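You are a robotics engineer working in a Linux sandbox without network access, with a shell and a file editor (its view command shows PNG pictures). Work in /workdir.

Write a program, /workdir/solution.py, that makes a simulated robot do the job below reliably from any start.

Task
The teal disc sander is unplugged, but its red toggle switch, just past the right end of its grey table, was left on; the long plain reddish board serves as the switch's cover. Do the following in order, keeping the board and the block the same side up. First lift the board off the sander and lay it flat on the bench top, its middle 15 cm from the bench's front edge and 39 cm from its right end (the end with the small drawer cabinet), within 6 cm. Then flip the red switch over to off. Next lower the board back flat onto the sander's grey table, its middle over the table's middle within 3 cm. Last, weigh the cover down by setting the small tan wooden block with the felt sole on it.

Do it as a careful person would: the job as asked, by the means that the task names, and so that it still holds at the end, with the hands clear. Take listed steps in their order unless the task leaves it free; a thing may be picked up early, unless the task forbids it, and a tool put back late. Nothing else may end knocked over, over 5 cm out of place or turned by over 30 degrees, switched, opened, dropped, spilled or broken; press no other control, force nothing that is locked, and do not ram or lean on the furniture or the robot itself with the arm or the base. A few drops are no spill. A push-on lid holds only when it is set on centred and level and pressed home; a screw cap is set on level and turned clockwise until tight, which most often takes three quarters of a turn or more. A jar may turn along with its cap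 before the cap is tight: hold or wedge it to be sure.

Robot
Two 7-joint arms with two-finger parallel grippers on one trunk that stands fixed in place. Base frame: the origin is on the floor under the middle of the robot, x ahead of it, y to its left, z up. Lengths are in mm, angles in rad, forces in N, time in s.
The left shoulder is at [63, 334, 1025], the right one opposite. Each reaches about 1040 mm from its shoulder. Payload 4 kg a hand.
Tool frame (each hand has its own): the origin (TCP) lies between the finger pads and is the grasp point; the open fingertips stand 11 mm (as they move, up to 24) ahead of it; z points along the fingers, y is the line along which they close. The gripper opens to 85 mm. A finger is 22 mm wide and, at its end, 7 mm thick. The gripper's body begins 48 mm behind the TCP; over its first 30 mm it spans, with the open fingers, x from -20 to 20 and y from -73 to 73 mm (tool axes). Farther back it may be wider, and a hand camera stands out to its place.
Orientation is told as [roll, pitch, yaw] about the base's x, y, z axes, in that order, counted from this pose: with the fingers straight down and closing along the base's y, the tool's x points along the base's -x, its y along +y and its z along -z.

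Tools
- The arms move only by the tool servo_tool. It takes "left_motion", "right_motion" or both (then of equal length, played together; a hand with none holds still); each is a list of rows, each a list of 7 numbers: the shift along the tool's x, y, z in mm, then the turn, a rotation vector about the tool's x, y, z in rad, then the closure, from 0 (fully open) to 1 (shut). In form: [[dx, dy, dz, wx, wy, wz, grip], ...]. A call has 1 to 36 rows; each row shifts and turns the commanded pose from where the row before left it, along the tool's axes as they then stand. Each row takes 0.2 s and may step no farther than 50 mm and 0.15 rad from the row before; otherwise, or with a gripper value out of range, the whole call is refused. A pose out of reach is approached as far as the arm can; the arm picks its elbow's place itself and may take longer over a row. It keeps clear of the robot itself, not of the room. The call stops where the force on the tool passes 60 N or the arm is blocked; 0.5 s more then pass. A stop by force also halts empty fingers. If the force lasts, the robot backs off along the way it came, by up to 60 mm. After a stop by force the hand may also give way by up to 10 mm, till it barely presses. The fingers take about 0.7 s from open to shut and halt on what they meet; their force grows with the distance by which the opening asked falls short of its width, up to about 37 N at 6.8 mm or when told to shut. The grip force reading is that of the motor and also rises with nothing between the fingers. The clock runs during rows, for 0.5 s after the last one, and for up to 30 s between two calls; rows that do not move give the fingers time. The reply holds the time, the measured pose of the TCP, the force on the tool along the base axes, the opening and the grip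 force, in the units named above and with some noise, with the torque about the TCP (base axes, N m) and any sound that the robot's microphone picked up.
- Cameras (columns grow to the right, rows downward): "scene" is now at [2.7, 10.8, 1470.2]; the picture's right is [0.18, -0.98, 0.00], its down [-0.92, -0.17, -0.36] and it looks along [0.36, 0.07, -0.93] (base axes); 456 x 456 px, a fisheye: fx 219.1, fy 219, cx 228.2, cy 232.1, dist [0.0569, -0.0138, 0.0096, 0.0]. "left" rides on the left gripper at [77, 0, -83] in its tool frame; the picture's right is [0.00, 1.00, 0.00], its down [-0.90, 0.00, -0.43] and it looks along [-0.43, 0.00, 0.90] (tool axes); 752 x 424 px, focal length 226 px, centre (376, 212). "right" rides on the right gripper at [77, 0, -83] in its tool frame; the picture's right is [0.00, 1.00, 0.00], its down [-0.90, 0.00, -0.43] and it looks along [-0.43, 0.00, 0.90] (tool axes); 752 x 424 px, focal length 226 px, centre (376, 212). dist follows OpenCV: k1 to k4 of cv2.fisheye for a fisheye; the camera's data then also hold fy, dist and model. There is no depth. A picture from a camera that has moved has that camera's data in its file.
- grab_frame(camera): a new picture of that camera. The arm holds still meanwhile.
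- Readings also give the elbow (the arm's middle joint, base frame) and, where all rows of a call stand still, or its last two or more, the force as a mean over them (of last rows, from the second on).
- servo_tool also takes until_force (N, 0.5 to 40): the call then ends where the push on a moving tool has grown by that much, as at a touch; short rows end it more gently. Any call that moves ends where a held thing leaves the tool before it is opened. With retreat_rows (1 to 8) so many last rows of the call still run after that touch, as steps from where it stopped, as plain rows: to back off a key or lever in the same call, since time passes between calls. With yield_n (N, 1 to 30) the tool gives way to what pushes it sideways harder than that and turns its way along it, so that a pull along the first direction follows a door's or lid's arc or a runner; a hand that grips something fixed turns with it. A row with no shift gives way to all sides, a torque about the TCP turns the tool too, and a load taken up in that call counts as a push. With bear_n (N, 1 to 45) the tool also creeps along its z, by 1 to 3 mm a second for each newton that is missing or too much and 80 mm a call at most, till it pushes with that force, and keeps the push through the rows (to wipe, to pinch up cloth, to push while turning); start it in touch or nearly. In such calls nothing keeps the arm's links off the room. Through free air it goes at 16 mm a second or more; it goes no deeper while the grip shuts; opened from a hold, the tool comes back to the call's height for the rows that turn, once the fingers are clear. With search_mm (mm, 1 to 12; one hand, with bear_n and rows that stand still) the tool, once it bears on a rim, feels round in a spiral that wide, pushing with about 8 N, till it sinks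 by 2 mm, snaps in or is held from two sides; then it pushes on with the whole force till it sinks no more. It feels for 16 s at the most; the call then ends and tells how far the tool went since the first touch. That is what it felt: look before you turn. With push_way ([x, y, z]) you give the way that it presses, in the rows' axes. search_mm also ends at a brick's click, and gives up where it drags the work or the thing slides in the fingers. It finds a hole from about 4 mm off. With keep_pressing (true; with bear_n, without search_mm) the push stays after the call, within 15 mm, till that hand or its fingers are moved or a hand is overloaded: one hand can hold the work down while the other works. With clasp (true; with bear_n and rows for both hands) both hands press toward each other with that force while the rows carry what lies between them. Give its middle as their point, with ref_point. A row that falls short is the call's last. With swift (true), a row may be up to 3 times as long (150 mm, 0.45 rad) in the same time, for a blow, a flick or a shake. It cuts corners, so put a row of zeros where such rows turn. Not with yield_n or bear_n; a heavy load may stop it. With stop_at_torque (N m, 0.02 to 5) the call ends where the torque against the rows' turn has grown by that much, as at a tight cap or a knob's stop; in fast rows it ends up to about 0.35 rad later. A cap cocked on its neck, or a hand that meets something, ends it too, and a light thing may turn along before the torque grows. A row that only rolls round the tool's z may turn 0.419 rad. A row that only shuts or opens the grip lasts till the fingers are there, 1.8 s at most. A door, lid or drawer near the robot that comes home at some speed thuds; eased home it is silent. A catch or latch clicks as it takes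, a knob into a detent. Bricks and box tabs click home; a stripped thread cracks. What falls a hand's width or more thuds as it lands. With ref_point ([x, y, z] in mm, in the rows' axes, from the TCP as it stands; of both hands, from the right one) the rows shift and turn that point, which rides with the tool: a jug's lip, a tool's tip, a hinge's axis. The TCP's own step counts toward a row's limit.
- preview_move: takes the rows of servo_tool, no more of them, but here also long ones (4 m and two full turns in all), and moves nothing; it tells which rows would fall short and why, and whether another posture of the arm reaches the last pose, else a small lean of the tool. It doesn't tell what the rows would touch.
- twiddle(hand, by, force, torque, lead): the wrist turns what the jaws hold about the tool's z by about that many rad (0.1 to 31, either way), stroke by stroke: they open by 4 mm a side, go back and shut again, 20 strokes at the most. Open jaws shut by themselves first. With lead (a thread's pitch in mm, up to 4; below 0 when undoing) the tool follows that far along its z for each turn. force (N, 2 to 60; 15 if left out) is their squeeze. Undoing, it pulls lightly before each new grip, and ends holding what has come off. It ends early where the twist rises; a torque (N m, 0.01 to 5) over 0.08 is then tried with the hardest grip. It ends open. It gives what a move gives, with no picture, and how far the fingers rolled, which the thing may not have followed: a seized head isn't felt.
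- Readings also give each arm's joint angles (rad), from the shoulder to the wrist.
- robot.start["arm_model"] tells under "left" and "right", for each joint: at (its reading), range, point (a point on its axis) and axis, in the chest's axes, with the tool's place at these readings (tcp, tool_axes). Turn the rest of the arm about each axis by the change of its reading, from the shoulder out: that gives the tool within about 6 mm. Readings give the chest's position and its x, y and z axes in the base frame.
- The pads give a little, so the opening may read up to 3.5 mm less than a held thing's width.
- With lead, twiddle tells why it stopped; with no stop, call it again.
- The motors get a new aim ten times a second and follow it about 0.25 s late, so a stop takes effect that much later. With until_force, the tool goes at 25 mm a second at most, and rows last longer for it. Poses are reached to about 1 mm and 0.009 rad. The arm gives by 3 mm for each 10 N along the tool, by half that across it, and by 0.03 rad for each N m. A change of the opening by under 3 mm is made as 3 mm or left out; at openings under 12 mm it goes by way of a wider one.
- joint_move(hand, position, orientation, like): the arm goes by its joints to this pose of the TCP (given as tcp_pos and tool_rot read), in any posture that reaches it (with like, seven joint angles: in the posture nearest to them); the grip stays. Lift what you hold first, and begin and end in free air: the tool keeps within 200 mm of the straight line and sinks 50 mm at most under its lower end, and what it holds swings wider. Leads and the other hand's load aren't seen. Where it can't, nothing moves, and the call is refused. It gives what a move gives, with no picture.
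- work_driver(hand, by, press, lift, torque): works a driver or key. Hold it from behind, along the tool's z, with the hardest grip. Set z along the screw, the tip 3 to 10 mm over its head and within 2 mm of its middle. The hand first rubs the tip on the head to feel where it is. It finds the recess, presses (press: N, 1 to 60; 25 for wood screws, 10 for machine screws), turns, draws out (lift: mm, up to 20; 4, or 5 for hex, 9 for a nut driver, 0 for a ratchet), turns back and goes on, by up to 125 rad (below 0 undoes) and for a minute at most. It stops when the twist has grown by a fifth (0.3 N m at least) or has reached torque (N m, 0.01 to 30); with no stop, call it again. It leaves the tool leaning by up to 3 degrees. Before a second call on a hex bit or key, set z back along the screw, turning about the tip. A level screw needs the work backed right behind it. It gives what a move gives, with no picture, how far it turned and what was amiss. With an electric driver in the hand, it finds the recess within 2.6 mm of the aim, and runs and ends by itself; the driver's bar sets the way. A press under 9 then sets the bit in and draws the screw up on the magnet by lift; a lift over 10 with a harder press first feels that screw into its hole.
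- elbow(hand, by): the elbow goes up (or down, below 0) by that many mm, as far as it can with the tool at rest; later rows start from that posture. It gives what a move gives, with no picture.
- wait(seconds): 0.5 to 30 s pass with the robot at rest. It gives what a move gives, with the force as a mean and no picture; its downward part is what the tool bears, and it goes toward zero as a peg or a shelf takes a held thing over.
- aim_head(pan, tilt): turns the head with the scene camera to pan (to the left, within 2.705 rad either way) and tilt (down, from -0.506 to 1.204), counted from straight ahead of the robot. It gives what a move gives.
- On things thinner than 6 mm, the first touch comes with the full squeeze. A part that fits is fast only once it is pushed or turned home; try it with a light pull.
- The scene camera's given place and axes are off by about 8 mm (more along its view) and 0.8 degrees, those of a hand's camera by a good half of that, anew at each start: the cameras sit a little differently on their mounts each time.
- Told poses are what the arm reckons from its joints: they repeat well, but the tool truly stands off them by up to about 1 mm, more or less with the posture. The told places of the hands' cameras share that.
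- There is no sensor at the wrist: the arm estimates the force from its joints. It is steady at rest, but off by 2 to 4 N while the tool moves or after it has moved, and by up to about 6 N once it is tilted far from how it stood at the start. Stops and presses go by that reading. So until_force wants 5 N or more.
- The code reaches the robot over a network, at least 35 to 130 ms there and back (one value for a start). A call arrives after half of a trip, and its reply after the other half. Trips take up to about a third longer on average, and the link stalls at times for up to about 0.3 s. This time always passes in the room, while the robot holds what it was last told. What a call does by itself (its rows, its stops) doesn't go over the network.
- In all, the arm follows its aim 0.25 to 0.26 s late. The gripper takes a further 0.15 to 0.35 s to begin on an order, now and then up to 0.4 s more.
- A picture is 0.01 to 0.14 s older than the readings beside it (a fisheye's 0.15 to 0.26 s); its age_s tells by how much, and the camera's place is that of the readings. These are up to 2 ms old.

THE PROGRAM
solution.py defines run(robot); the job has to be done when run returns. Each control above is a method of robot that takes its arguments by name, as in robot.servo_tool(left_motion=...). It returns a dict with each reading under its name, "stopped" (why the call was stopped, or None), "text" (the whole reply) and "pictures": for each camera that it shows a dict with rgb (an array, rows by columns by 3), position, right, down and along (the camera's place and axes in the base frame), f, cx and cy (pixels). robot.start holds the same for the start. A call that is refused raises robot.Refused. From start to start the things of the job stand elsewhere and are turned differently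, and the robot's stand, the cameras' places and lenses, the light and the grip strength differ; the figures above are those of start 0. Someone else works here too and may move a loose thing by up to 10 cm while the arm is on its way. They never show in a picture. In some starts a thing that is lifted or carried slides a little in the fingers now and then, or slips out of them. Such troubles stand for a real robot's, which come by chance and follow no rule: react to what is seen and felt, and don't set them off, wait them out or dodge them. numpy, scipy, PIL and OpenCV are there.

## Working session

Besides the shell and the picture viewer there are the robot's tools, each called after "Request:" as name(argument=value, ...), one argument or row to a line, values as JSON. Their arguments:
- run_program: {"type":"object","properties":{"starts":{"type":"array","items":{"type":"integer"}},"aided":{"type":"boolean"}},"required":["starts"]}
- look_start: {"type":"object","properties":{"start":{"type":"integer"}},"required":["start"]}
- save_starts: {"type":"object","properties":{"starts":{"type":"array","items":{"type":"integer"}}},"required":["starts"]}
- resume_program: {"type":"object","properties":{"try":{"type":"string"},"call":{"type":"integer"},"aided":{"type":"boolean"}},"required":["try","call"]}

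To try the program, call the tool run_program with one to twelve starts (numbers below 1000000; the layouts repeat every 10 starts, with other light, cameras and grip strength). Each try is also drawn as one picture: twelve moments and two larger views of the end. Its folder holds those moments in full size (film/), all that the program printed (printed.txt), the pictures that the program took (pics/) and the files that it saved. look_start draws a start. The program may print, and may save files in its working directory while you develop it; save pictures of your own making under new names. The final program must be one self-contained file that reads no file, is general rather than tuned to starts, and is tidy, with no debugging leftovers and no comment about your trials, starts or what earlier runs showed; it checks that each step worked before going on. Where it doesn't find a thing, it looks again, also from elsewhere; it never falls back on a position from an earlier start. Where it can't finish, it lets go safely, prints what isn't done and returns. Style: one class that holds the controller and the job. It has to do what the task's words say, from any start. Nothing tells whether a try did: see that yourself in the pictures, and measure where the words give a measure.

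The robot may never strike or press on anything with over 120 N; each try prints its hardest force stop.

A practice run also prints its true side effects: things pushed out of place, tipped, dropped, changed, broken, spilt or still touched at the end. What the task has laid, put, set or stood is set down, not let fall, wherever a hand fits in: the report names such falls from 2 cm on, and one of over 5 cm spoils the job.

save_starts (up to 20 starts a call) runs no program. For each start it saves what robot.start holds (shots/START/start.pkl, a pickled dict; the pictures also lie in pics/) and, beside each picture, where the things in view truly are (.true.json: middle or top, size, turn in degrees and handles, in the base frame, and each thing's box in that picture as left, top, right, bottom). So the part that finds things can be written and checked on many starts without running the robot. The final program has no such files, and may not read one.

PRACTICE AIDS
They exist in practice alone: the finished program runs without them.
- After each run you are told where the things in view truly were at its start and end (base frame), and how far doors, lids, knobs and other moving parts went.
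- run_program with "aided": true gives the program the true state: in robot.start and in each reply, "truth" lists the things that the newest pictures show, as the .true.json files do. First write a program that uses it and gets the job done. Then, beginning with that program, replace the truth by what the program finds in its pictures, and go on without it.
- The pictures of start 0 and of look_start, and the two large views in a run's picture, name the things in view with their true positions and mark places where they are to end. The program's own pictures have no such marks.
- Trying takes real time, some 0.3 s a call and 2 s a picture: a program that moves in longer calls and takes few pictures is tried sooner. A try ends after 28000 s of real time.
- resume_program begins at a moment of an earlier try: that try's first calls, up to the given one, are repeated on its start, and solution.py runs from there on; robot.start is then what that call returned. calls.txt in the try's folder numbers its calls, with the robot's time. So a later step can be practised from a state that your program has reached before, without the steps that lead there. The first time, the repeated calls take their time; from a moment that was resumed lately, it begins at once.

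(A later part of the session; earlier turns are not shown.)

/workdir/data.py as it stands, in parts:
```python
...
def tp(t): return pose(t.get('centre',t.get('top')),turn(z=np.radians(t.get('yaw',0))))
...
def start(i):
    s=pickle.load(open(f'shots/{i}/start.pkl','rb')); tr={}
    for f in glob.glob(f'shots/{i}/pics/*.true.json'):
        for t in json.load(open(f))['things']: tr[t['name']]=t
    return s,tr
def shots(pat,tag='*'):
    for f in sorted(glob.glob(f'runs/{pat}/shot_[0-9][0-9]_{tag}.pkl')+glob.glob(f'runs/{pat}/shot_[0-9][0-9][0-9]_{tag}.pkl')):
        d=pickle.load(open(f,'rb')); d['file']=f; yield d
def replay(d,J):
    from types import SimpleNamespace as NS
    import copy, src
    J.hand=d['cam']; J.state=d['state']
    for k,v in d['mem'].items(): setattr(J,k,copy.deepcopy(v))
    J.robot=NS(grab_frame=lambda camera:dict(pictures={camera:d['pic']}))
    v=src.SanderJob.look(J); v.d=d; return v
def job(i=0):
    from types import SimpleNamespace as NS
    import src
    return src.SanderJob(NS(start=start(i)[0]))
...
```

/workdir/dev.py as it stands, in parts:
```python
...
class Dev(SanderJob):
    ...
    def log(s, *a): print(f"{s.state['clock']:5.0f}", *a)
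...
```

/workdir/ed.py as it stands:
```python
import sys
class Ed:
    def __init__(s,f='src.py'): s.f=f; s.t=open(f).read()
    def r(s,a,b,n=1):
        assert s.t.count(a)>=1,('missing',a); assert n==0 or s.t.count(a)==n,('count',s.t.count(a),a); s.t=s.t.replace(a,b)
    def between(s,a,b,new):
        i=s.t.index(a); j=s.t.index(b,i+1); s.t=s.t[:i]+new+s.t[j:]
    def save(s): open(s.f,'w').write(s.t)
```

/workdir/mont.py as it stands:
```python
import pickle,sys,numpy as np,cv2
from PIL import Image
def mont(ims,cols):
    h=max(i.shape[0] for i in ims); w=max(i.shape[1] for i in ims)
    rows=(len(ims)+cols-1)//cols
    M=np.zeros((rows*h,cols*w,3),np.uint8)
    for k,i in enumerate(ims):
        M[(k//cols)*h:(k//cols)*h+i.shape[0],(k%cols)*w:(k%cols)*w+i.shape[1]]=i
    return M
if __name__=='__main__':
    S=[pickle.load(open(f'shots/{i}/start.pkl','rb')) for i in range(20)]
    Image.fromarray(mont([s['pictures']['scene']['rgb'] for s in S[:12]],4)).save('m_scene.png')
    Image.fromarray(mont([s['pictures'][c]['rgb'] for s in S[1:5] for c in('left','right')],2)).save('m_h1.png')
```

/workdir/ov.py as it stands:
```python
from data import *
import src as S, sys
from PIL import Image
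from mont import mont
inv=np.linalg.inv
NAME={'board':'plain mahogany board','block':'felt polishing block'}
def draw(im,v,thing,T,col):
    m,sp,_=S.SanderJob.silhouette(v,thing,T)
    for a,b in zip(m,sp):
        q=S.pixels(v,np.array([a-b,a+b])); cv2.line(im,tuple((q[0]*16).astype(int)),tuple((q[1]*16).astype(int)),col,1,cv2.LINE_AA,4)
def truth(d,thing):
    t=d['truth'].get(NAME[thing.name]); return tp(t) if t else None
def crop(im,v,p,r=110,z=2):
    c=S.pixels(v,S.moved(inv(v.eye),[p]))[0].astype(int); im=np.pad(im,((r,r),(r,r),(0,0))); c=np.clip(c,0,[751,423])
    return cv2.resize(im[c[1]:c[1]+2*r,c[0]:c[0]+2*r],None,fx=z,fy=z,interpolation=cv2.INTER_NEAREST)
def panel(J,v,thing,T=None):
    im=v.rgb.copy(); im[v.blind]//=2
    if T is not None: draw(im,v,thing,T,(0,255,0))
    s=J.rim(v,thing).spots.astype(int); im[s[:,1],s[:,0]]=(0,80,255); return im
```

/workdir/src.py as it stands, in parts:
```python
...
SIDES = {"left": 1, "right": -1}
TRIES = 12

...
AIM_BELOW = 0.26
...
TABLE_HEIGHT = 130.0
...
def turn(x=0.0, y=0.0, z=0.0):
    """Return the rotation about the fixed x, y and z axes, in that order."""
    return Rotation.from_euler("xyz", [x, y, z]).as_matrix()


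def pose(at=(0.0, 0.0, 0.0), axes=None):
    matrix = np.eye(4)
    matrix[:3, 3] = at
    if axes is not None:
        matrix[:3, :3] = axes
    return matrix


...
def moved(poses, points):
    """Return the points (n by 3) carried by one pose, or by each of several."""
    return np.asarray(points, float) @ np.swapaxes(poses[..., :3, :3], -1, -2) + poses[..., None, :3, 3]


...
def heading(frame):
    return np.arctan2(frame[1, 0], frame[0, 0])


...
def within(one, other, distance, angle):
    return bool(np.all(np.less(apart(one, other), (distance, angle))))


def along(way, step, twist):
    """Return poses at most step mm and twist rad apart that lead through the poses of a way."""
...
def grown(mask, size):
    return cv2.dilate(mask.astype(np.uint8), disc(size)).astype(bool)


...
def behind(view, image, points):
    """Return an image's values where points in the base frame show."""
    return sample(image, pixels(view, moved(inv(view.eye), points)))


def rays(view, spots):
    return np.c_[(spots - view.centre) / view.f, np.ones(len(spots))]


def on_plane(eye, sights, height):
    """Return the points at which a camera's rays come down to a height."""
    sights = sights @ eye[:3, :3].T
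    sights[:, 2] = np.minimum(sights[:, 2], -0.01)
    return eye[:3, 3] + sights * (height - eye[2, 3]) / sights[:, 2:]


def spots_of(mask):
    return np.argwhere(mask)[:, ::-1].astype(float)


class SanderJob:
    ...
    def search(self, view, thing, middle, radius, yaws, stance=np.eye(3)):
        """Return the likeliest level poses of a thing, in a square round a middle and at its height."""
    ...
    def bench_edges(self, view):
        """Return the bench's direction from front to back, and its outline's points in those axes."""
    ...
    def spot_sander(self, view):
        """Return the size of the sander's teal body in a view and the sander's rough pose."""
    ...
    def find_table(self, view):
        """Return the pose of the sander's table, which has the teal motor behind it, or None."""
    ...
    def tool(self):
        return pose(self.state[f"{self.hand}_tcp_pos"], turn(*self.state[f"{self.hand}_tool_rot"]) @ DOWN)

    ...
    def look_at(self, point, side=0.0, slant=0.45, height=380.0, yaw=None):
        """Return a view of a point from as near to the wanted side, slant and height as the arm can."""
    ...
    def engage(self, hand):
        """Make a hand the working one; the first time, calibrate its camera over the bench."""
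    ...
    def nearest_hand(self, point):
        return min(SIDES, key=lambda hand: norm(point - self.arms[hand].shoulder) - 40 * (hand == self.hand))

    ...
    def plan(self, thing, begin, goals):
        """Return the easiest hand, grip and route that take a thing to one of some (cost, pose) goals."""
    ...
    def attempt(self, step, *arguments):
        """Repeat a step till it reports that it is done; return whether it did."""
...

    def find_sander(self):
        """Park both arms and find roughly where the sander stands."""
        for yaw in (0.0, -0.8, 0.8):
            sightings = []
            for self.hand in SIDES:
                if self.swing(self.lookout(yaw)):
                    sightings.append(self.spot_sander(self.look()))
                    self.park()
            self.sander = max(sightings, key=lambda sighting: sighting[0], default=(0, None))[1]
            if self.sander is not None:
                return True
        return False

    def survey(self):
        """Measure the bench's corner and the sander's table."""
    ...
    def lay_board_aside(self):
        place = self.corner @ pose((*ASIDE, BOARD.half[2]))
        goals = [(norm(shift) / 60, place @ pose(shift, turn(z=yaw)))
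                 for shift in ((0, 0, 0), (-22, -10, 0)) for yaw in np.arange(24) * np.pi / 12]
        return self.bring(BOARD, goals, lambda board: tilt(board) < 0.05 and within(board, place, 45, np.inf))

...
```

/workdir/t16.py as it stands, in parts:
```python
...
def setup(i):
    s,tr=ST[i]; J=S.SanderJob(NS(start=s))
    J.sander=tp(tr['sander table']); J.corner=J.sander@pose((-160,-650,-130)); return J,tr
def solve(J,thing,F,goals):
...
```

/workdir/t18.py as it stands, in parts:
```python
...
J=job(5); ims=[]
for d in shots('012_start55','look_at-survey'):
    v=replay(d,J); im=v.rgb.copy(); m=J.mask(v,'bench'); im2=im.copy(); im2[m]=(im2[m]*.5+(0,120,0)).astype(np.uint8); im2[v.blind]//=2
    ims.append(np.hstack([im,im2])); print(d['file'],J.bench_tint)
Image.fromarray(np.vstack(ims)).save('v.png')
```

View /workdir/v.png

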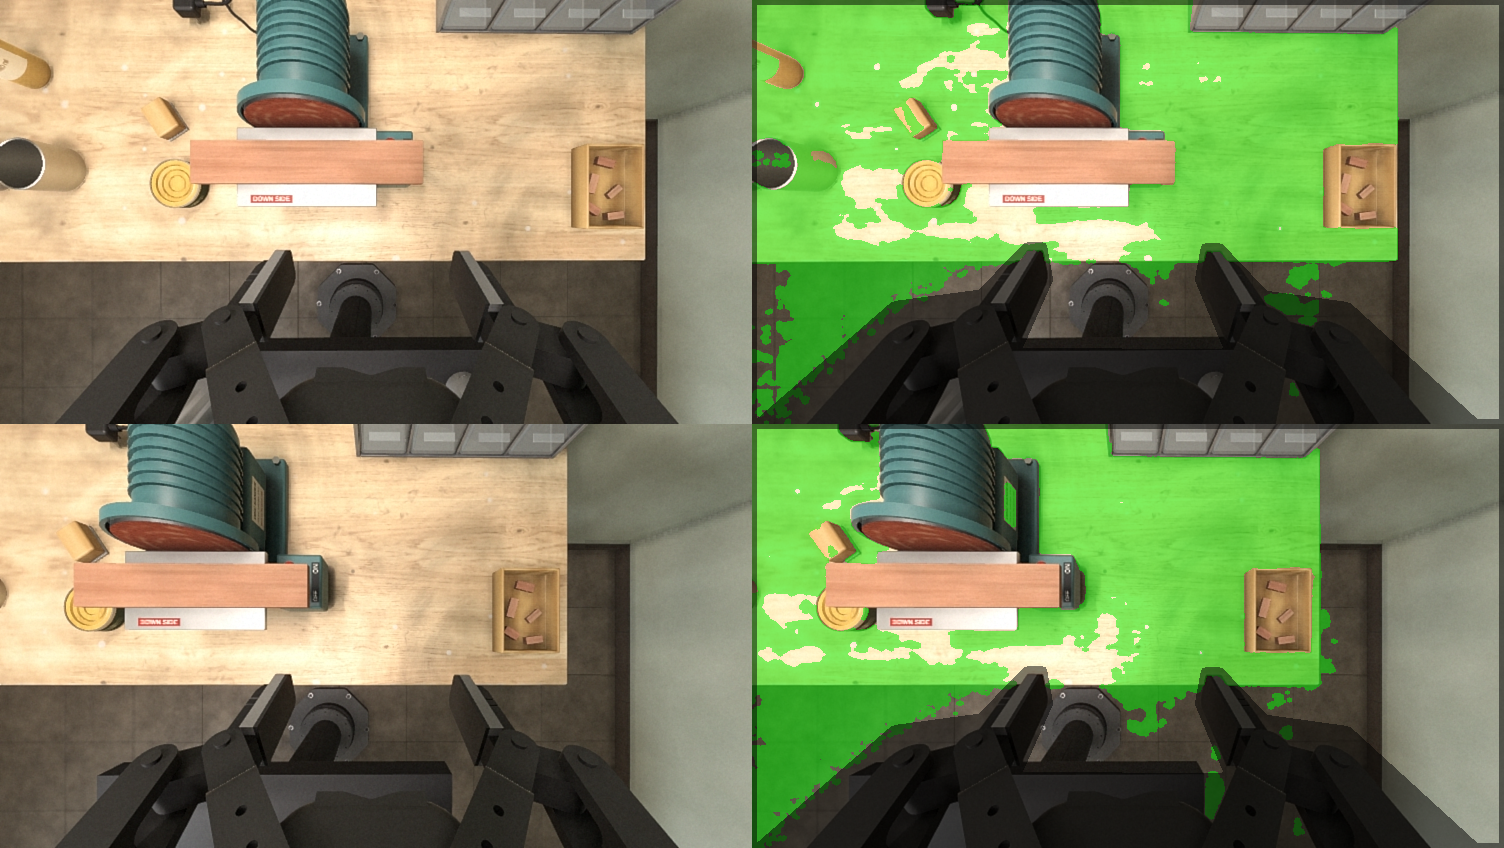

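```bash
cd /workdir && cat > t19.py <<'EOF'
from ov import *
import re
ST={i:tp(start(i)[1]['sander table']) for i in range(10)}
J=job(0)
for d in list(shots('00[89]*','look_at-survey'))+list(shots('01*','look_at-survey')):
    i=int(re.search(r'start(\d+)',d['file'])[1])%10
    v=replay(d,J); C=ST[i]@pose((-160,-650,-130))
    sp=S.spots_of(~v.blind); P=S.moved(inv(C),S.on_plane(v.eye,S.rays(v,sp),880)); ix=(sp[:,1].astype(int),sp[:,0].astype(int))
    tint=(np.hypot(v.red/.09,v.yellow/.12)<1)[ix]; L=v.light[ix]
    ins=(P[:,0]>5)&(P[:,0]<40)&(P[:,1]>5)&(P[:,1]<1200); out=((P[:,0]<-8)&(P[:,0]>-60))&(P[:,1]<1200); outr=(P[:,1]<-12)&(P[:,1]>-70)&(P[:,0]>0)&(P[:,0]<350)
    f=lambda m: np.percentile(L[m],(5,50,95)).round(2).tolist() if m.sum()>20 else None
    print(d['file'][5:-19],'bench',f(ins),f'{tint[ins].mean():.2f} floor',f(out),f'{tint[out].mean():.2f} right',f(outr),f'{tint[outr].mean():.2f}',f'clip {(v.rgb[...,0][ix][ins]>250).mean():.2f}')
EOF
python3 t19.py 2>&1 | sed 's/\(\.[0-9][0-9]\)[0-9]*/\1/g'
```

```text
008_start20/shot_005 bench [-0.28, -0.02, 0.11] 1.00 floor [-1.53, -1.01, -0.4] 0.59 right [-1.62, -0.61, -0.45] 0.12 clip 0.00
008_start22/shot_005 bench [-0.39, 0.04, 0.14] 0.91 floor [-1.43, -0.84, -0.37] 0.28 right [-1.75, -1.48, -0.55] 0.47 clip 0.00
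008_start24/shot_005 bench [-0.32, -0.05, 0.08] 1.00 floor [-1.41, -0.96, -0.36] 0.58 right [-1.58, -0.58, -0.42] 0.07 clip 0.00
008_start25/shot_005 bench [-0.3, -0.02, 0.1] 1.00 floor [-1.48, -0.97, -0.36] 0.39 right [-1.71, -0.69, -0.45] 0.27 clip 0.00
008_start26/shot_005 bench [-0.23, -0.05, 0.09] 1.00 floor [-1.6, -0.98, -0.38] 0.21 right [-1.62, -0.54, -0.41] 0.13 clip 0.00
008_start28/shot_005 bench [-0.4, 0.03, 0.11] 1.00 floor [-1.41, -0.82, -0.42] 0.12 right [-1.79, -1.52, -0.59] 0.26 clip 0.00
008_start29/shot_005 bench [-0.3, -0.04, 0.1] 1.00 floor [-1.33, -0.95, -0.37] 0.53 right [-0.81, -0.54, -0.42] 0.00 clip 0.00
008_start37/shot_005 bench [-0.35, -0.07, 0.1] 0.94 floor [-1.41, -0.98, -0.39] 0.50 right [-1.65, -0.63, -0.46] 0.10 clip 0.00
009_start0/shot_005 bench [-0.28, -0.03, 0.11] 1.00 floor [-1.4, -0.99, -0.33] 0.51 right [-1.61, -0.65, -0.43] 0.21 clip 0.00
009_start1/shot_005 bench [-0.38, 0.02, 0.11] 1.00 floor [-1.4, -0.83, -0.27] 0.08 right [-1.64, -1.37, -0.42] 0.09 clip 0.00
009_start2/shot_005 bench [-0.48, 0.03, 0.13] 0.92 floor [-1.46, -0.88, -0.29] 0.44 right [-1.66, -1.41, -0.45] 0.57 clip 0.00
009_start3/shot_005 bench [-0.26, -0.07, 0.08] 1.00 floor [-1.79, -1.05, -0.6] 0.41 right [-1.85, -0.77, -0.58] 0.35 clip 0.00
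009_start4/shot_005 bench [-0.35, -0.05, 0.1] 1.00 floor [-1.42, -1.0, -0.48] 0.38 right [-1.76, -0.72, -0.54] 0.07 clip 0.00
009_start5/shot_005 bench [-0.25, -0.02, 0.09] 1.00 floor [-1.41, -0.88, -0.2] 0.34 right [-1.49, -0.5, -0.31] 0.01 clip 0.00
010_start30/shot_005 bench [-0.33, -0.04, 0.1] 1.00 floor [-1.42, -0.99, -0.41] 0.53 right [-1.75, -0.72, -0.5] 0.34 clip 0.23
010_start31/shot_005 bench [-0.29, 0.04, 0.12] 1.00 floor [-1.4, -0.87, -0.3] 0.16 right [-1.67, -1.41, -0.46] 0.25 clip 0.00
010_start32/shot_005 bench [-0.51, 0.03, 0.14] 0.91 floor [-1.47, -0.92, -0.31] 0.23 right [-1.73, -1.46, -0.51] 0.26 clip 0.00
010_start33/shot_005 bench [-0.3, -0.07, 0.1] 1.00 floor [-1.69, -1.03, -0.6] 0.45 right [-1.88, -0.75, -0.57] 0.33 clip 0.00
010_start34/shot_005 bench [-0.31, -0.05, 0.11] 1.00 floor [-1.42, -1.03, -0.48] 0.60 right [-1.73, -0.69, -0.52] 0.16 clip 0.00
010_start35/shot_005 bench [-0.35, -0.02, 0.11] 1.00 floor [-1.62, -1.01, -0.51] 0.59 right [-1.85, -0.85, -0.61] 0.38 clip 0.01
010_start36/shot_005 bench [-0.32, -0.09, 0.07] 1.00 floor [-1.65, -1.01, -0.47] 0.21 right [-1.72, -0.57, -0.45] 0.19 clip 0.00
010_start38/shot_005 bench [-0.39, 0.06, 0.16] 1.00 floor [-1.42, -0.9, -0.56] 0.20 right [-1.89, -1.58, -0.6] 0.45 clip 0.00
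010_start39/shot_005 bench [-0.32, -0.03, 0.13] 1.00 floor [-1.4, -1.01, -0.56] 0.62 right [-0.92, -0.68, -0.58] 0.00 clip 0.00
010_start41/shot_005 bench [-0.4, 0.04, 0.13] 1.00 floor [-1.45, -1.0, -0.5] 0.36 right [-1.83, -1.51, -0.57] 0.50 clip 0.00
010_start43/shot_005 bench [-0.25, -0.04, 0.12] 1.00 floor [-1.64, -0.97, -0.32] 0.14 right [-1.72, -0.49, -0.37] 0.09 clip 0.00
010_start47/shot_005 bench [-0.36, -0.07, 0.08] 0.94 floor [-1.39, -0.98, -0.43] 0.57 right [-1.52, -0.66, -0.49] 0.03 clip 0.07
011_start0/shot_006 bench [-0.28, -0.03, 0.12] 1.00 floor [-1.42, -1.01, -0.33] 0.51 right [-1.64, -0.66, -0.43] 0.20 clip 0.00
011_start1/shot_006 bench [-0.39, 0.02, 0.11] 1.00 floor [-1.41, -0.84, -0.27] 0.08 right [-1.63, -1.38, -0.42] 0.10 clip 0.00
011_start2/shot_006 bench [-0.46, 0.03, 0.13] 0.92 floor [-1.45, -0.87, -0.29] 0.43 right [-1.67, -1.41, -0.44] 0.56 clip 0.01
011_start3/shot_006 bench [-0.27, -0.07, 0.08] 1.00 floor [-1.81, -1.07, -0.61] 0.44 right [-1.87, -0.78, -0.59] 0.33 clip 0.00
011_start4/shot_006 bench [-0.34, -0.05, 0.1] 1.00 floor [-1.44, -1.0, -0.48] 0.39 right [-1.64, -0.69, -0.53] 0.02 clip 0.00
011_start5/shot_006 bench [-0.25, -0.02, 0.1] 1.00 floor [-1.4, -0.89, -0.21] 0.32 right [-1.46, -0.48, -0.3] 0.01 clip 0.00
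011_start6/shot_006 bench [-0.33, -0.09, 0.11] 1.00 floor [-1.85, -1.05, -0.59] 0.45 right [-1.85, -0.7, -0.56] 0.25 clip 0.00
011_start9/shot_006 bench [-0.28, 0.0, 0.13] 1.00 floor [-1.3, -0.9, -0.32] 0.54 right [-1.63, -0.6, -0.41] 0.18 clip 0.05
012_start50/shot_006 bench [-0.35, -0.08, 0.08] 1.00 floor [-1.48, -1.04, -0.5] 0.53 right [-1.66, -0.67, -0.53] 0.07 clip 0.00
012_start51/shot_006 bench [-0.34, -0.0, 0.14] 1.00 floor [-1.51, -0.97, -0.43] 0.49 right [-1.68, -0.63, -0.46] 0.29 clip 0.00
012_start52/shot_006 bench [-0.46, 0.03, 0.11] 0.91 floor [-1.56, -0.84, -0.3] 0.16 right [-1.73, -1.45, -0.43] 0.10 clip 0.00
012_start53/shot_006 bench [-0.35, -0.08, 0.1] 1.00 floor [-1.67, -1.03, -0.52] 0.37 right [-1.8, -0.69, -0.54] 0.30 clip 0.00
012_start54/shot_006 bench [-0.29, -0.04, 0.11] 1.00 floor [-1.31, -0.94, -0.36] 0.42 right [-1.49, -0.58, -0.42] 0.02 clip 0.08
012_start55/shot_006 bench [-0.25, -0.03, 0.1] 0.85 floor [-1.35, -0.98, -0.35] 0.64 right [-1.54, -0.56, -0.41] 0.11 clip 0.50
012_start55/shot_007 bench [-0.3, -0.02, 0.11] 0.84 floor [-1.31, -0.96, -0.31] 0.67 right [-1.43, -1.16, -0.69] 0.81 clip 0.52
012_start56/shot_006 bench [-0.34, -0.09, 0.09] 1.00 floor [-1.67, -1.0, -0.48] 0.24 right [-1.8, -0.65, -0.54] 0.23 clip 0.00
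012_start57/shot_006 bench [-0.34, -0.06, 0.1] 0.94 floor [-1.36, -0.92, -0.29] 0.17 right [-1.38, -0.53, -0.37] 0.00 clip 0.00
012_start58/shot_006 bench [-0.38, 0.02, 0.09] 1.00 floor [-1.46, -0.91, -0.49] 0.26 right [-1.88, -1.58, -0.64] 0.52 clip 0.00
012_start59/shot_006 bench [-0.29, -0.05, 0.11] 1.00 floor [-1.3, -0.95, -0.37] 0.39 right [-1.54, -0.53, -0.41] 0.06 clip 0.02
```

```bash
cd /workdir && cat > e10.py <<'EOF'
from ed import Ed
e=Ed()
e.r("""                mask = (np.hypot(red / 0.09, yellow / 0.12) < 1) & (light > -1.1)
""","""                mask = (np.hypot(red / 0.09, yellow / 0.12) < 1) & (light > -1.1)
                mask |= view.glare & (red < 0) & (np.abs(yellow) < 0.15)
            elif name == "lit bench":
                mask = self.mask(view, "bench") & (light > -0.6) & ~view.blind
""")
e.r("""felt = (warmth < -0.06) & (red > -0.2) & (yellow > -0.3) & (light > -1.5)""",
    """felt = (warmth < -0.06) & (red > -0.2) & (yellow > -0.3) & (light > -1.5) & ~view.glare""")
e.r("""        view.blind = grown(blind, 9)
""","""        view.blind = grown(blind, 9)
        view.glare = logs[..., 0] > np.log(250)
""")
e.between("    def bench_edges(self, view):","    def spot_sander(",'''    def bench_heading(self, view):
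        """Return the bench's direction from front to back, by its longest straight edge, or None."""
        top = ndimage.binary_fill_holes(self.mask(view, "lit bench"))
        sharp = norm(np.gradient(view.light), axis=0) > 0.05
        edge = top & ~ndimage.binary_erosion(top) & sharp & ~grown(view.blind, 5)
        points = on_plane(view.eye, rays(view, spots_of(edge)), self.bench_height)[:, :2]
        points = points[norm(points - view.eye[:2, 3], axis=1) < 900]
        if len(points) < 200:
            return None

        def straightness(yaw):
            depths = points @ (np.cos(yaw), np.sin(yaw))
            counts = np.histogram(depths, np.arange(-1500, 1500, 2))[0].astype(float)
            return ndimage.gaussian_filter1d(counts, 1).max()

        return max(np.arange(-1.3, 1.3, 0.003), key=straightness)

    def find_corner(self, view):
        """Return the pose of the bench's front right corner, or None."""
        yaw = self.bench_heading(view)
        if yaw is None or abs(yaw - heading(self.sander)) > 0.2:
            return None
        below = pose((*view.eye[:2, 3], self.bench_height), turn(z=yaw))
        steps = np.arange(-800.0, 800.0, 2.0)
        grid = moved(below, np.stack(np.broadcast_arrays(steps[:, None], steps, 0.0), axis=-1))
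        top, sighted = behind(view, self.mask(view, "lit bench"), grid), behind(view, ~view.blind, grid)

        def first_row(top, sighted):
            share = top.sum(axis=1) / np.maximum(sighted.sum(axis=1), 80)
            begin = max(np.argmax(ndimage.minimum_filter1d(share, 15) > 0.25) - 20, 0)
            row = begin + np.diff(ndimage.gaussian_filter1d(share, 1))[begin:begin + 25].argmax()
            return row if row > 15 and sighted[row - 15].sum() > 60 and share[row - 15:row - 5].max() < 0.2 else None

        front = first_row(top, sighted)
        if front is None:
            return None
        right = first_row(top[front:front + 200].T, sighted[front:front + 200].T)
        return None if right is None else below @ pose((steps[front], steps[right], 0))

''')
e.r("        yaw, _ = self.bench_edges(view)\n","        yaw = self.bench_heading(view)\n")
e.between("    def survey(self):","    def lay_board_aside(",'''    def survey(self):
        """Measure the bench's corner, till two views agree on it, and the sander's table."""
        self.engage(self.nearest_hand(moved(self.sander, [(0, -120, 0)])[0]))
        views, corners = [], []
        for x, y in ((60, -120), (60, -280), (120, -420), (0, -200), (0, 0), (120, 60)):
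            spot = moved(self.sander, [(x, y, -TABLE_HEIGHT)])[0]
            views.append(self.look_at(spot, slant=AIM_BELOW, height=450, yaw=heading(self.sander)))
            corner = self.find_corner(views[-1])
            if corner is not None:
                if any(within(corner, other, 20, 0.03) for other in corners):
                    self.corner = corner
                corners.append(corner)
            for view in views if self.corner is not None else []:
                table = self.find_table(view)
                if table is not None:
                    self.sander = table
                    return True
        return False

''')
e.save()
EOF
python3 e10.py && cat > t20.py <<'EOF'
from ov import *
import re,time
from multiprocessing import Pool
ST={i:tp(start(i)[1]['sander table']) for i in range(10)}
J=job(0)
def case(d):
    i=int(re.search(r'start(\d+)',d['file'])[1])%10; out=d['file'][5:-19][:22]; rgb=d['pic']['rgb']; bad=False
    for gain in (1,1.15,.75):
        d['pic']['rgb']=np.clip(rgb*float(gain),0,255).astype(np.uint8); d['mem']['bench_tint']={}
        v=replay(d,J); C=ST[i]@pose((-160,-650,-130)); t=time.time()
        if 'find_sander' in d['file']:
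            n,c=J.spot_sander(v); C=ST[i]
            if c is None: out+=' None'; continue
        else: c=J.find_corner(v)
        if c is None: out+=' None'; bad=True; continue
        D=inv(C)@c; out+=f' ({D[0,3]:.0f},{D[1,3]:.0f},{np.degrees(S.heading(D)):.1f})'
        bad|=bool(np.abs(D[:2,3]).max()>(120 if 'find_sander' in d['file'] else 10) or abs(S.heading(D))>(.05 if 'find_sander' in d['file'] else .008))
    return bad,out
for tag in ('look_at-survey','find_sander-attempt'):
    with Pool(2) as P: R=P.map(case,list(shots('00[89]*',tag))+list(shots('01*',tag)))
    print(tag,len(R)); print('\n'.join(o for b,o in R if b))
EOF
python3 t20.py
```

```text
look_at-survey 45
010_start35/shot_005 (6,5,0.8) (6,5,0.8) (6,5,0.8)
012_start53/shot_006 (4,6,0.5) (4,6,0.5) (2,7,0.3)
find_sander-attempt 88
008_start26/shot_001_f (-267,-154,-0.0) (-266,-153,-0.0) (-267,-157,-0.0)
009_start3/shot_001_fi (-267,-168,-0.2) (-270,-167,-0.2) (-266,-167,-0.2)
010_start33/shot_001_f (-261,-170,0.1) (-264,-170,0.1) (-260,-168,0.1)
010_start36/shot_001_f (-279,-161,0.3) (-278,-158,0.3) (-280,-162,0.3)
010_start43/shot_001_f (-268,-147,-0.0) (-268,-147,-0.0) (-268,-147,-0.0)
011_start3/shot_001_fi (-268,-168,-0.2) (-268,-168,-0.2) (-266,-166,-0.2)
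011_start6/shot_001_fi (-271,-174,0.1) (-271,-173,0.1) (-271,-173,0.1)
012_start53/shot_001_f (-280,-174,0.5) (-280,-173,0.5) (-279,-173,0.5)
012_start56/shot_001_f (-290,-176,0.3) (-291,-175,0.3) (-290,-177,0.3)
```

```bash
cd /workdir && cat exp_tip.py | head -60; cat > exp_drop.py <<'EOF'

class Drop(Dev):
    dropped = False
    def lead(s, tool):
        if not s.dropped and norm(tool[:2, 3] - s.tool()[:2, 3]) > 60:
            rng = np.random.default_rng(int(s.state['clock'] * 1000))
            P = along([s.tool(), tool], 25, 0.08); mid = moved(inv(s.sander), (P @ inv(s.held))[:, :3, 3])[:, 1]
            if mid.min() < s.dropv:
                k = max(1, int(np.argmax(mid < s.dropv))); P = P[:k + 3]; steps = inv(P[:-1]) @ P[1:]
                rows = np.c_[steps[:, :3, 3], Rotation.from_matrix(steps[:, :3, :3]).as_rotvec(), np.ones(len(steps))]
                rows[max(k - 2, 0):, 6] = 0.15
                s.dropped = True; s.opening[s.hand] = 72.0; s.log('DROP at', round(s.dropv))
                s.state = s.robot.servo_tool(**{s.hand + '_motion': rows.tolist()}); s.state = s.robot.wait(seconds=1)
                raise RuntimeError('dropped')
        Dev.lead(s, tool)
    def carry(s, thing, plan, trail):
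        s.held = plan.grip.pose; Dev.carry(s, thing, plan, trail)
    def run(s):
        s.dropv = np.random.default_rng(int(abs(s.state['pictures']['left']['position'][0]) * 100 + s.state['pictures']['left']['rgb'].sum())).uniform(-215, -95)
        ok = s.attempt(s.find_sander) and s.attempt(s.survey) and s.attempt(s.lay_board_aside)
        print('The result', ok)
def run(robot):
    import io, contextlib
    buf = io.StringIO()
    try:
        with contextlib.redirect_stdout(buf): Drop(robot).run()
    finally:
        open('log.txt', 'w').write(buf.getvalue())
        print('\n'.join(l[:80] for l in buf.getvalue().split('\n') if l[:3] in ('Try', 'Not', 'The')))
EOF
sed 's/^TRIES = 12/TRIES = 6/' src.py | cat - dev.py exp_drop.py > solution.py; python3 -c "import solution"
```

```text
# ---- experiment: tip the block over, then recover
def run(robot):
    import io, contextlib
    buf = io.StringIO()
    try:
        with contextlib.redirect_stdout(buf):
            s = Dev(robot); s.attempt(s.find_sander); s.attempt(s.survey); s.locate(BOARD)
            rng = np.random.default_rng(int(robot.start['pictures']['left']['rgb'].sum()))
            kind = rng.integers(3); stance = TIPPED_STANCES[kind]
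            def goals(R): return [(rng.uniform(0, 2), s.sander @ pose((x, y, abs(R[2] @ BLOCK.half) - 130), turn(z=yaw) @ R)) for yaw in np.arange(12) * np.pi / 6 for x in (-100, 40, 100, 160) for y in (230, 300, 370)]
            for R in [stance] if kind < 2 else [TIPPED_STANCES[rng.integers(2)], stance]:
                for _ in range(4):
                    try:
                        if s.bring(BLOCK, goals(R) + (goals(turn(z=np.pi) @ R @ turn(z=np.pi))), lambda f: abs(abs(f[2, :3] @ R[2]) - 1) < .05 and abs(tilt(f) - tilt(R)) < .2): break
                    except RuntimeError as e: print('Trying', e)
            print('The block is tipped:', 'ABU'[kind], s.loc(s.seen['block']))
            s.seen['block'] = raised(s.seen['block'], 100); s.set_down_gently.clear(); s.cover_switch = lambda: True
            print('The recovery:', s.attempt(s.weigh_down))
    finally:
        open('log.txt', 'w').write(buf.getvalue())
        print('\n'.join(l[:130] for l in buf.getvalue().split('\n') if l[:3] in ('Try', 'Not', 'The')))
```

Request:
run_program(
  starts=[0,1,2,3,4,5,6,9],
  aided=true,
)

```text
start 0: the program ran to its end; ended at 149 s after 73 calls; force stops 0; side effects: none; picture: runs/013_start0/film.png
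truly, at the start (base frame, mm): plain mahogany board middle [558.0, -53.0, 1016.0], turned 0.0 degrees; sander table top [590.0, -50.0, 1010.0], turned 0.0 degrees; felt polishing block middle [744.0, 300.0, 894.0], turned -60.0 degrees; wax tin middle [580.0, 204.0, 895.0], turned -90.0 degrees; sanding disc middle [654.0, -50.0, 1015.0], turned to 0.0 degrees (shut 0.0, open 360.0)
truly, at the end (base frame, mm): plain mahogany board middle [576.0, -308.0, 886.0], turned 45.0 degrees; side bench top top [738.0, 30.0, 880.0], turned -90.0 degrees; sander switch middle [632.0, -172.0, 966.0], turned to 24.0 degrees (shut -24.0, open 24.0); sander table top [590.0, -50.0, 1010.0], turned 0.0 degrees; felt polishing block middle [744.0, 300.0, 894.0], turned -60.0 degrees; sanding disc middle [654.0, -50.0, 1015.0], turned to 0.0 degrees (shut 0.0, open 360.0); right side bench drawer middle [614.0, -229.0, 758.0], slid to 0.0 (shut 0.0, open 385.0)
truly, parts that move: sanding disc turns from 0 (shut) to 360 (open) degrees: 0 at the start, 0 to 0 on the way, 0 at the end; sander switch turns from -24 (shut) to 24 (open) degrees: 24 at the start, 24 to 24 on the way, 24 at the end; top second small parts cabinet drawer slides from 0 (shut) to 125 (open) mm: 0 at the start, 0 to 0 on the way, 0 at the end; right side bench drawer slides from 0 (shut) to 385 (open) mm: 0 at the start, 0 to 0 on the way, 0 at the end; top left small parts cabinet drawer slides from 0 (shut) to 125 (open) mm: 0 at the start, 0 to 0 on the way, 0 at the end; top third small parts cabinet drawer slides from 0 (shut) to 125 (open) mm: 0 at the start, 0 to 0 on the way, 0 at the end; middle left small parts cabinet drawer slides from 0 (shut) to 125 (open) mm: 0 at the start, 0 to 0 on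 the way, 0 at the end; middle second small parts cabinet drawer slides from 0 (shut) to 125 (open) mm: 0 at the start, 0 to 0 on the way, 0 at the end
Trying again: dropped
The result True

start 1: the program ran to its end; ended at 257 s after 81 calls; force stops 0; side effects: stock tipped; stock was dropped, not set down; plain mahogany board was let fall 13 cm into its place; picture: runs/013_start1/film.png
truly, at the start (base frame, mm): plain mahogany board middle [326.0, -544.0, 1016.0], turned -45.0 degrees; side bench top top [473.0, -571.0, 880.0], turned -135.0 degrees; sander table top [311.0, -523.0, 1010.0], turned -45.0 degrees; felt polishing block middle [656.0, -279.0, 894.0], turned 134.0 degrees; sanding disc middle [357.0, -569.0, 1015.0], turned to 0.0 degrees (shut 0.0, open 360.0); wax tin middle [489.0, -331.0, 895.0], turned -135.0 degrees; oil pot middle [680.0, -182.0, 910.0], turned -45.0 degrees
truly, at the end (base frame, mm): plain mahogany board middle [137.0, -638.0, 910.0], turned -98.0 degrees; sander switch middle [255.0, -639.0, 966.0], turned to 24.0 degrees (shut -24.0, open 24.0); sander table top [311.0, -523.0, 1010.0], turned -45.0 degrees; felt polishing block middle [656.0, -279.0, 894.0], turned 134.0 degrees; sanding disc middle [357.0, -569.0, 1015.0], turned to 0.0 degrees (shut 0.0, open 360.0); wax tin middle [489.0, -331.0, 895.0], turned -135.0 degrees; right side bench drawer middle [202.0, -667.0, 758.0], slid to 0.0 (shut 0.0, open 385.0)
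truly, parts that move: sanding disc turns from 0 (shut) to 360 (open) degrees: 0 at the start, 0 to 0 on the way, 0 at the end; right side bench drawer slides from 0 (shut) to 385 (open) mm: 0 at the start, 0 to 0 on the way, 0 at the end; middle left small parts cabinet drawer slides from 0 (shut) to 125 (open) mm: 0 at the start, 0 to 0 on the way, 0 at the end; bottom left small parts cabinet drawer slides from 0 (shut) to 125 (open) mm: 0 at the start, 0 to 0 on the way, 0 at the end; sander switch turns from -24 (shut) to 24 (open) degrees: 24 at the start, 24 to 24 on the way, 24 at the end; bottom second small parts cabinet drawer slides from 0 (shut) to 125 (open) mm: 0 at the start, 0 to 0 on the way, 0 at the end; top left small parts cabinet drawer slides from 0 (shut) to 125 (open) mm: 0 at the start, 0 to 0 on the way, 0 at the end
Trying again: dropped
Trying again: there is no way to move the board
Trying again: there is no way to move the board
Trying again: there is no way to move the board
Trying again: there is no way to move the board
Trying again: there is no way to move the board
The result False

start 2: the program ran to its end; ended at 162 s after 73 calls; force stops 0; side effects: stock was dropped, not set down; plain mahogany board was let fall 13 cm into its place; picture: runs/013_start2/film.png
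truly, at the start (base frame, mm): plain mahogany board middle [359.0, -495.0, 1016.0], turned -45.0 degrees; side bench top top [508.0, -536.0, 880.0], turned -135.0 degrees; sander table top [347.0, -488.0, 1010.0], turned -45.0 degrees; felt polishing block middle [462.0, -184.0, 894.0], turned -178.0 degrees; sanding disc middle [392.0, -533.0, 1015.0], turned to 0.0 degrees (shut 0.0, open 360.0); wax tin middle [531.0, -289.0, 895.0], turned -135.0 degrees; oil pot middle [722.0, -140.0, 910.0], turned -45.0 degrees
truly, at the end (base frame, mm): plain mahogany board middle [156.0, -663.0, 886.0], turned 0.0 degrees; sander switch middle [290.0, -604.0, 966.0], turned to 24.0 degrees (shut -24.0, open 24.0); sander table top [347.0, -488.0, 1010.0], turned -45.0 degrees; felt polishing block middle [462.0, -184.0, 894.0], turned -178.0 degrees; sanding disc middle [392.0, -533.0, 1015.0], turned to 0.0 degrees (shut 0.0, open 360.0); right side bench drawer middle [237.0, -631.0, 758.0], slid to 0.0 (shut 0.0, open 385.0); wax tin middle [531.0, -289.0, 895.0], turned -135.0 degrees
truly, parts that move: sanding disc turns from 0 (shut) to 360 (open) degrees: 0 at the start, 0 to 0 on the way, 0 at the end; right side bench drawer slides from 0 (shut) to 385 (open) mm: 0 at the start, 0 to 0 on the way, 0 at the end; top left small parts cabinet drawer slides from 0 (shut) to 125 (open) mm: 0 at the start, 0 to 0 on the way, 0 at the end; middle left small parts cabinet drawer slides from 0 (shut) to 125 (open) mm: 0 at the start, 0 to 0 on the way, 0 at the end; bottom left small parts cabinet drawer slides from 0 (shut) to 125 (open) mm: 0 at the start, 0 to 0 on the way, 0 at the end; top second small parts cabinet drawer slides from 0 (shut) to 125 (open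) mm: 0 at the start, 0 to 0 on the way, 0 at the end; middle second small parts cabinet drawer slides from 0 (shut) to 125 (open) mm: 0 at the start, 0 to 0 on the way, 0 at the end; bottom second small parts cabinet drawer slides from 0 (shut) to 125 (open) mm: 0 at the start, 0 to 0 on the way, 0 at the end
Trying again: dropped
The result True

start 3: the program ran to its end; ended at 215 s after 100 calls; force stops 0; side effects: none; picture: runs/013_start3/film.png
truly, at the start (base frame, mm): plain mahogany board middle [471.0, 331.0, 1016.0], turned 45.0 degrees; side bench top top [536.0, 508.0, 880.0], turned -45.0 degrees; sander table top [488.0, 346.0, 1010.0], turned 45.0 degrees; felt polishing block middle [193.0, 605.0, 894.0], turned -36.0 degrees; sanding disc middle [534.0, 392.0, 1015.0], turned to 0.0 degrees (shut 0.0, open 360.0); wax tin middle [308.0, 512.0, 895.0], turned -45.0 degrees
truly, at the end (base frame, mm): plain mahogany board middle [663.0, 153.0, 886.0], turned 90.0 degrees; sander switch middle [604.0, 290.0, 966.0], turned to 24.0 degrees (shut -24.0, open 24.0); sander table top [488.0, 346.0, 1010.0], turned 45.0 degrees; sanding disc middle [534.0, 392.0, 1015.0], turned to 0.0 degrees (shut 0.0, open 360.0); top left small parts cabinet drawer middle [945.0, 415.0, 1114.0], slid to 0.0 (shut 0.0, open 125.0); right side bench drawer middle [632.0, 237.0, 758.0], slid to 0.0 (shut 0.0, open 385.0); wax tin middle [308.0, 512.0, 895.0], turned -45.0 degrees; middle left small parts cabinet drawer middle [945.0, 415.0, 1017.0], slid to 0.0 (shut 0.0, open 125.0); disc sander cord middle [613.0, 667.0, 911.0]
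truly, parts that move: sanding disc turns from 0 (shut) to 360 (open) degrees: 0 at the start, 0 to 0 on the way, 0 at the end; sander switch turns from -24 (shut) to 24 (open) degrees: 24 at the start, 24 to 24 on the way, 24 at the end; right side bench drawer slides from 0 (shut) to 385 (open) mm: 0 at the start, 0 to 0 on the way, 0 at the end; top left small parts cabinet drawer slides from 0 (shut) to 125 (open) mm: 0 at the start, 0 to 0 on the way, 0 at the end; middle left small parts cabinet drawer slides from 0 (shut) to 125 (open) mm: 0 at the start, 0 to 0 on the way, 0 at the end; top second small parts cabinet drawer slides from 0 (shut) to 125 (open) mm: 0 at the start, 0 to 0 on the way, 0 at the end; middle second small parts cabinet drawer slides from 0 (shut) to 125 (open) mm: 0 at the start, 0 to 0 on the way, 0 at the end; bottom left small parts cabinet drawer slides from 0 (shut) to 125 (open) mm: 0 at the start, 0 to 0 on the way, 0 at the end
Trying again: dropped
Trying again: the left arm was stopped: stopped in row 1 (left hand): the held t
The result True

start 4: the program ran to its end; ended at 151 s after 74 calls; force stops 0; side effects: none; picture: runs/013_start4/film.png
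truly, at the start (base frame, mm): plain mahogany board middle [660.0, -49.0, 1016.0], turned 0.0 degrees; side bench top top [788.0, 30.0, 880.0], turned -90.0 degrees; sander switch middle [682.0, -172.0, 966.0], turned to 24.0 degrees (shut -24.0, open 24.0); sander table top [640.0, -50.0, 1010.0], turned 0.0 degrees; felt polishing block middle [678.0, 368.0, 894.0], turned -175.0 degrees; wax tin middle [630.0, 225.0, 895.0], turned -90.0 degrees; sanding disc middle [704.0, -50.0, 1015.0], turned to 0.0 degrees (shut 0.0, open 360.0)
truly, at the end (base frame, mm): plain mahogany board middle [625.0, -308.0, 886.0], turned 46.0 degrees; side bench top top [788.0, 30.0, 880.0], turned -90.0 degrees; sander switch middle [682.0, -172.0, 966.0], turned to 24.0 degrees (shut -24.0, open 24.0); sander table top [640.0, -50.0, 1010.0], turned 0.0 degrees; felt polishing block middle [678.0, 368.0, 894.0], turned -175.0 degrees; sanding disc middle [704.0, -50.0, 1015.0], turned to 0.0 degrees (shut 0.0, open 360.0); right side bench drawer middle [664.0, -229.0, 758.0], slid to 0.0 (shut 0.0, open 385.0)
truly, parts that move: sander switch turns from -24 (shut) to 24 (open) degrees: 24 at the start, 24 to 24 on the way, 24 at the end; sanding disc turns from 0 (shut) to 360 (open) degrees: 0 at the start, 0 to 0 on the way, 0 at the end; top second small parts cabinet drawer slides from 0 (shut) to 125 (open) mm: 0 at the start, 0 to 0 on the way, 0 at the end; top left small parts cabinet drawer slides from 0 (shut) to 125 (open) mm: 0 at the start, 0 to 0 on the way, 0 at the end; right side bench drawer slides from 0 (shut) to 385 (open) mm: 0 at the start, 0 to 0 on the way, 0 at the end; middle second small parts cabinet drawer slides from 0 (shut) to 125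 (open) mm: 0 at the start, 0 to 0 on the way, 0 at the end; middle left small parts cabinet drawer slides from 0 (shut) to 125 (open) mm: 0 at the start, 0 to 0 on the way, 0 at the end; bottom left small parts cabinet drawer slides from 0 (shut) to 125 (open) mm: 0 at the start, 0 to 0 on the way, 0 at the end
Trying again: dropped
The result True

start 5: the program ran to its end; ended at 141 s after 72 calls; force stops 0; side effects: none; picture: runs/013_start5/film.png
truly, at the start (base frame, mm): plain mahogany board middle [596.0, -4.0, 1016.0], turned 0.0 degrees; sander switch middle [632.0, -122.0, 966.0], turned to 24.0 degrees (shut -24.0, open 24.0); sander table top [590.0, 0.0, 1010.0], turned 0.0 degrees; felt polishing block middle [705.0, 306.0, 894.0], turned 34.0 degrees; sanding disc middle [654.0, 0.0, 1015.0], turned to 0.0 degrees (shut 0.0, open 360.0); wax tin middle [580.0, 274.0, 895.0], turned -90.0 degrees
truly, at the end (base frame, mm): plain mahogany board middle [576.0, -259.0, 886.0], turned 46.0 degrees; side bench top top [738.0, 80.0, 880.0], turned -90.0 degrees; sander switch middle [632.0, -122.0, 966.0], turned to 24.0 degrees (shut -24.0, open 24.0); sander table top [590.0, 0.0, 1010.0], turned 0.0 degrees; felt polishing block middle [705.0, 306.0, 894.0], turned 34.0 degrees; sanding disc middle [654.0, 0.0, 1015.0], turned to 0.0 degrees (shut 0.0, open 360.0); right side bench drawer middle [614.0, -179.0, 758.0], slid to 0.0 (shut 0.0, open 385.0)
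truly, parts that move: sander switch turns from -24 (shut) to 24 (open) degrees: 24 at the start, 24 to 24 on the way, 24 at the end; sanding disc turns from 0 (shut) to 360 (open) degrees: 0 at the start, 0 to 0 on the way, 0 at the end; top second small parts cabinet drawer slides from 0 (shut) to 125 (open) mm: 0 at the start, 0 to 0 on the way, 0 at the end; top third small parts cabinet drawer slides from 0 (shut) to 125 (open) mm: 0 at the start, 0 to 0 on the way, 0 at the end; top left small parts cabinet drawer slides from 0 (shut) to 125 (open) mm: 0 at the start, 0 to 0 on the way, 0 at the end; middle second small parts cabinet drawer slides from 0 (shut) to 125 (open) mm: 0 at the start, 0 to 0 on the way, 0 at the end; right side bench drawer slides from 0 (shut) to 385 (open) mm: 0 at the start, 0 to 0 on the way, 0 at the end; middle left small parts cabinet drawer slides from 0 (shut) to 125 (open) mm: 0 at the start, 0 to 0 on the way, 0 at the end
Trying again: dropped
The result True

start 6: the program ran to its end; ended at 150 s after 70 calls; force stops 0; side effects: stock tipped; picture: runs/013_start6/film.png
truly, at the start (base frame, mm): plain mahogany board middle [496.0, 349.0, 1016.0], turned 45.0 degrees; side bench top top [536.0, 508.0, 880.0], turned -45.0 degrees; sander table top [488.0, 346.0, 1010.0], turned 45.0 degrees; felt polishing block middle [384.0, 675.0, 894.0], turned -103.0 degrees; sanding disc middle [534.0, 392.0, 1015.0], turned to 0.0 degrees (shut 0.0, open 360.0); wax tin middle [289.0, 532.0, 895.0], turned -45.0 degrees
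truly, at the end (base frame, mm): 
truly, parts that move: sanding disc turns from 0 (shut) to 360 (open) degrees: 0 at the start, 0 to 0 on the way, 0 at the end; sander switch turns from -24 (shut) to 24 (open) degrees: 24 at the start, 24 to 24 on the way, 24 at the end; right side bench drawer slides from 0 (shut) to 385 (open) mm: 0 at the start, 0 to 0 on the way, 0 at the end; top left small parts cabinet drawer slides from 0 (shut) to 125 (open) mm: 0 at the start, 0 to 0 on the way, 0 at the end; middle left small parts cabinet drawer slides from 0 (shut) to 125 (open) mm: 0 at the start, 0 to 0 on the way, 0 at the end; top second small parts cabinet drawer slides from 0 (shut) to 125 (open) mm: 0 at the start, 0 to 0 on the way, 0 at the end; middle second small parts cabinet drawer slides from 0 (shut) to 125 (open) mm: 0 at the start, 0 to 0 on the way, 0 at the end; bottom left small parts cabinet drawer slides from 0 (shut) to 125 (open) mm: 0 at the start, 0 to 0 on the way, 0 at the end
Trying again: dropped
The result True

start 9: the program ran to its end; ended at 300 s after 153 calls; force stops 0; side effects: stock tipped; picture: runs/013_start9/film.png
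truly, at the start (base frame, mm): plain mahogany board middle [668.0, -102.0, 1016.0], turned 0.0 degrees; sander switch middle [682.0, -222.0, 966.0], turned to 24.0 degrees (shut -24.0, open 24.0); sander table top [640.0, -100.0, 1010.0], turned 0.0 degrees; felt polishing block middle [725.0, 181.0, 894.0], turned 58.0 degrees; sanding disc middle [704.0, -100.0, 1015.0], turned to 0.0 degrees (shut 0.0, open 360.0); wax tin middle [630.0, 138.0, 895.0], turned -90.0 degrees
truly, at the end (base frame, mm): plain mahogany board middle [625.0, -362.0, 886.0], turned -75.0 degrees; side bench top top [788.0, -20.0, 880.0], turned -90.0 degrees; sander table top [640.0, -100.0, 1010.0], turned 0.0 degrees; felt polishing block middle [725.0, 181.0, 894.0], turned 58.0 degrees; right side bench drawer middle [664.0, -279.0, 758.0], slid to 0.0 (shut 0.0, open 385.0); offcut tray middle [625.0, -650.0, 897.0], turned 0.0 degrees; wood offcut middle [570.0, -670.0, 891.0], turned -82.0 degrees; wood offcut middle [675.0, -654.0, 889.0], turned -104.0 degrees; sanding disc middle [704.0, -100.0, 1015.0], turned to 0.0 degrees (shut 0.0, open 360.0); bottom left small parts cabinet drawer middle [1011.0, -374.0, 920.0], slid to 0.0 (shut 0.0, open 125.0); middle left small parts cabinet drawer middle [1011.0, -374.0, 1017.0], slid to 0.0 (shut 0.0, open 125.0); bottom second small parts cabinet drawer middle [1011.0, -472.0, 920.0], slid to 0.0 (shut 0.0, open 125.0)
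truly, parts that move: sander switch turns from -24 (shut) to 24 (open) degrees: 24 at the start, 24 to 24 on the way, 24 at the end; sanding disc turns from 0 (shut) to 360 (open) degrees: 0 at the start, 0 to 0 on the way, 0 at the end; right side bench drawer slides from 0 (shut) to 385 (open) mm: 0 at the start, 0 to 0 on the way, 0 at the end; top left small parts cabinet drawer slides from 0 (shut) to 125 (open) mm: 0 at the start, 0 to 0 on the way, 0 at the end; middle left small parts cabinet drawer slides from 0 (shut) to 125 (open) mm: 0 at the start, 0 to 0 on the way, 0 at the end; bottom left small parts cabinet drawer slides from 0 (shut) to 125 (open) mm: 0 at the start, 0 to 0 on the way, 0 at the end; middle second small parts cabinet drawer slides from 0 (shut) to 125 (open) mm: 0 at the start, 0 to 0 on the way, 0 at the end; bottom second small parts cabinet drawer slides from 0 (shut) to 125 (open) mm: 0 at the start, 0 to 0 on the way, 0 at the end
Trying again: the right arm was stopped: stopped in row 1 (right hand): the held
Trying again: the right arm was stopped: stopped in row 7 (right hand): the held
Trying again: dropped
Trying again: the right arm was stopped: stopped in row 4 (right hand): the held
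Trying again: the board has moved
The result False
```

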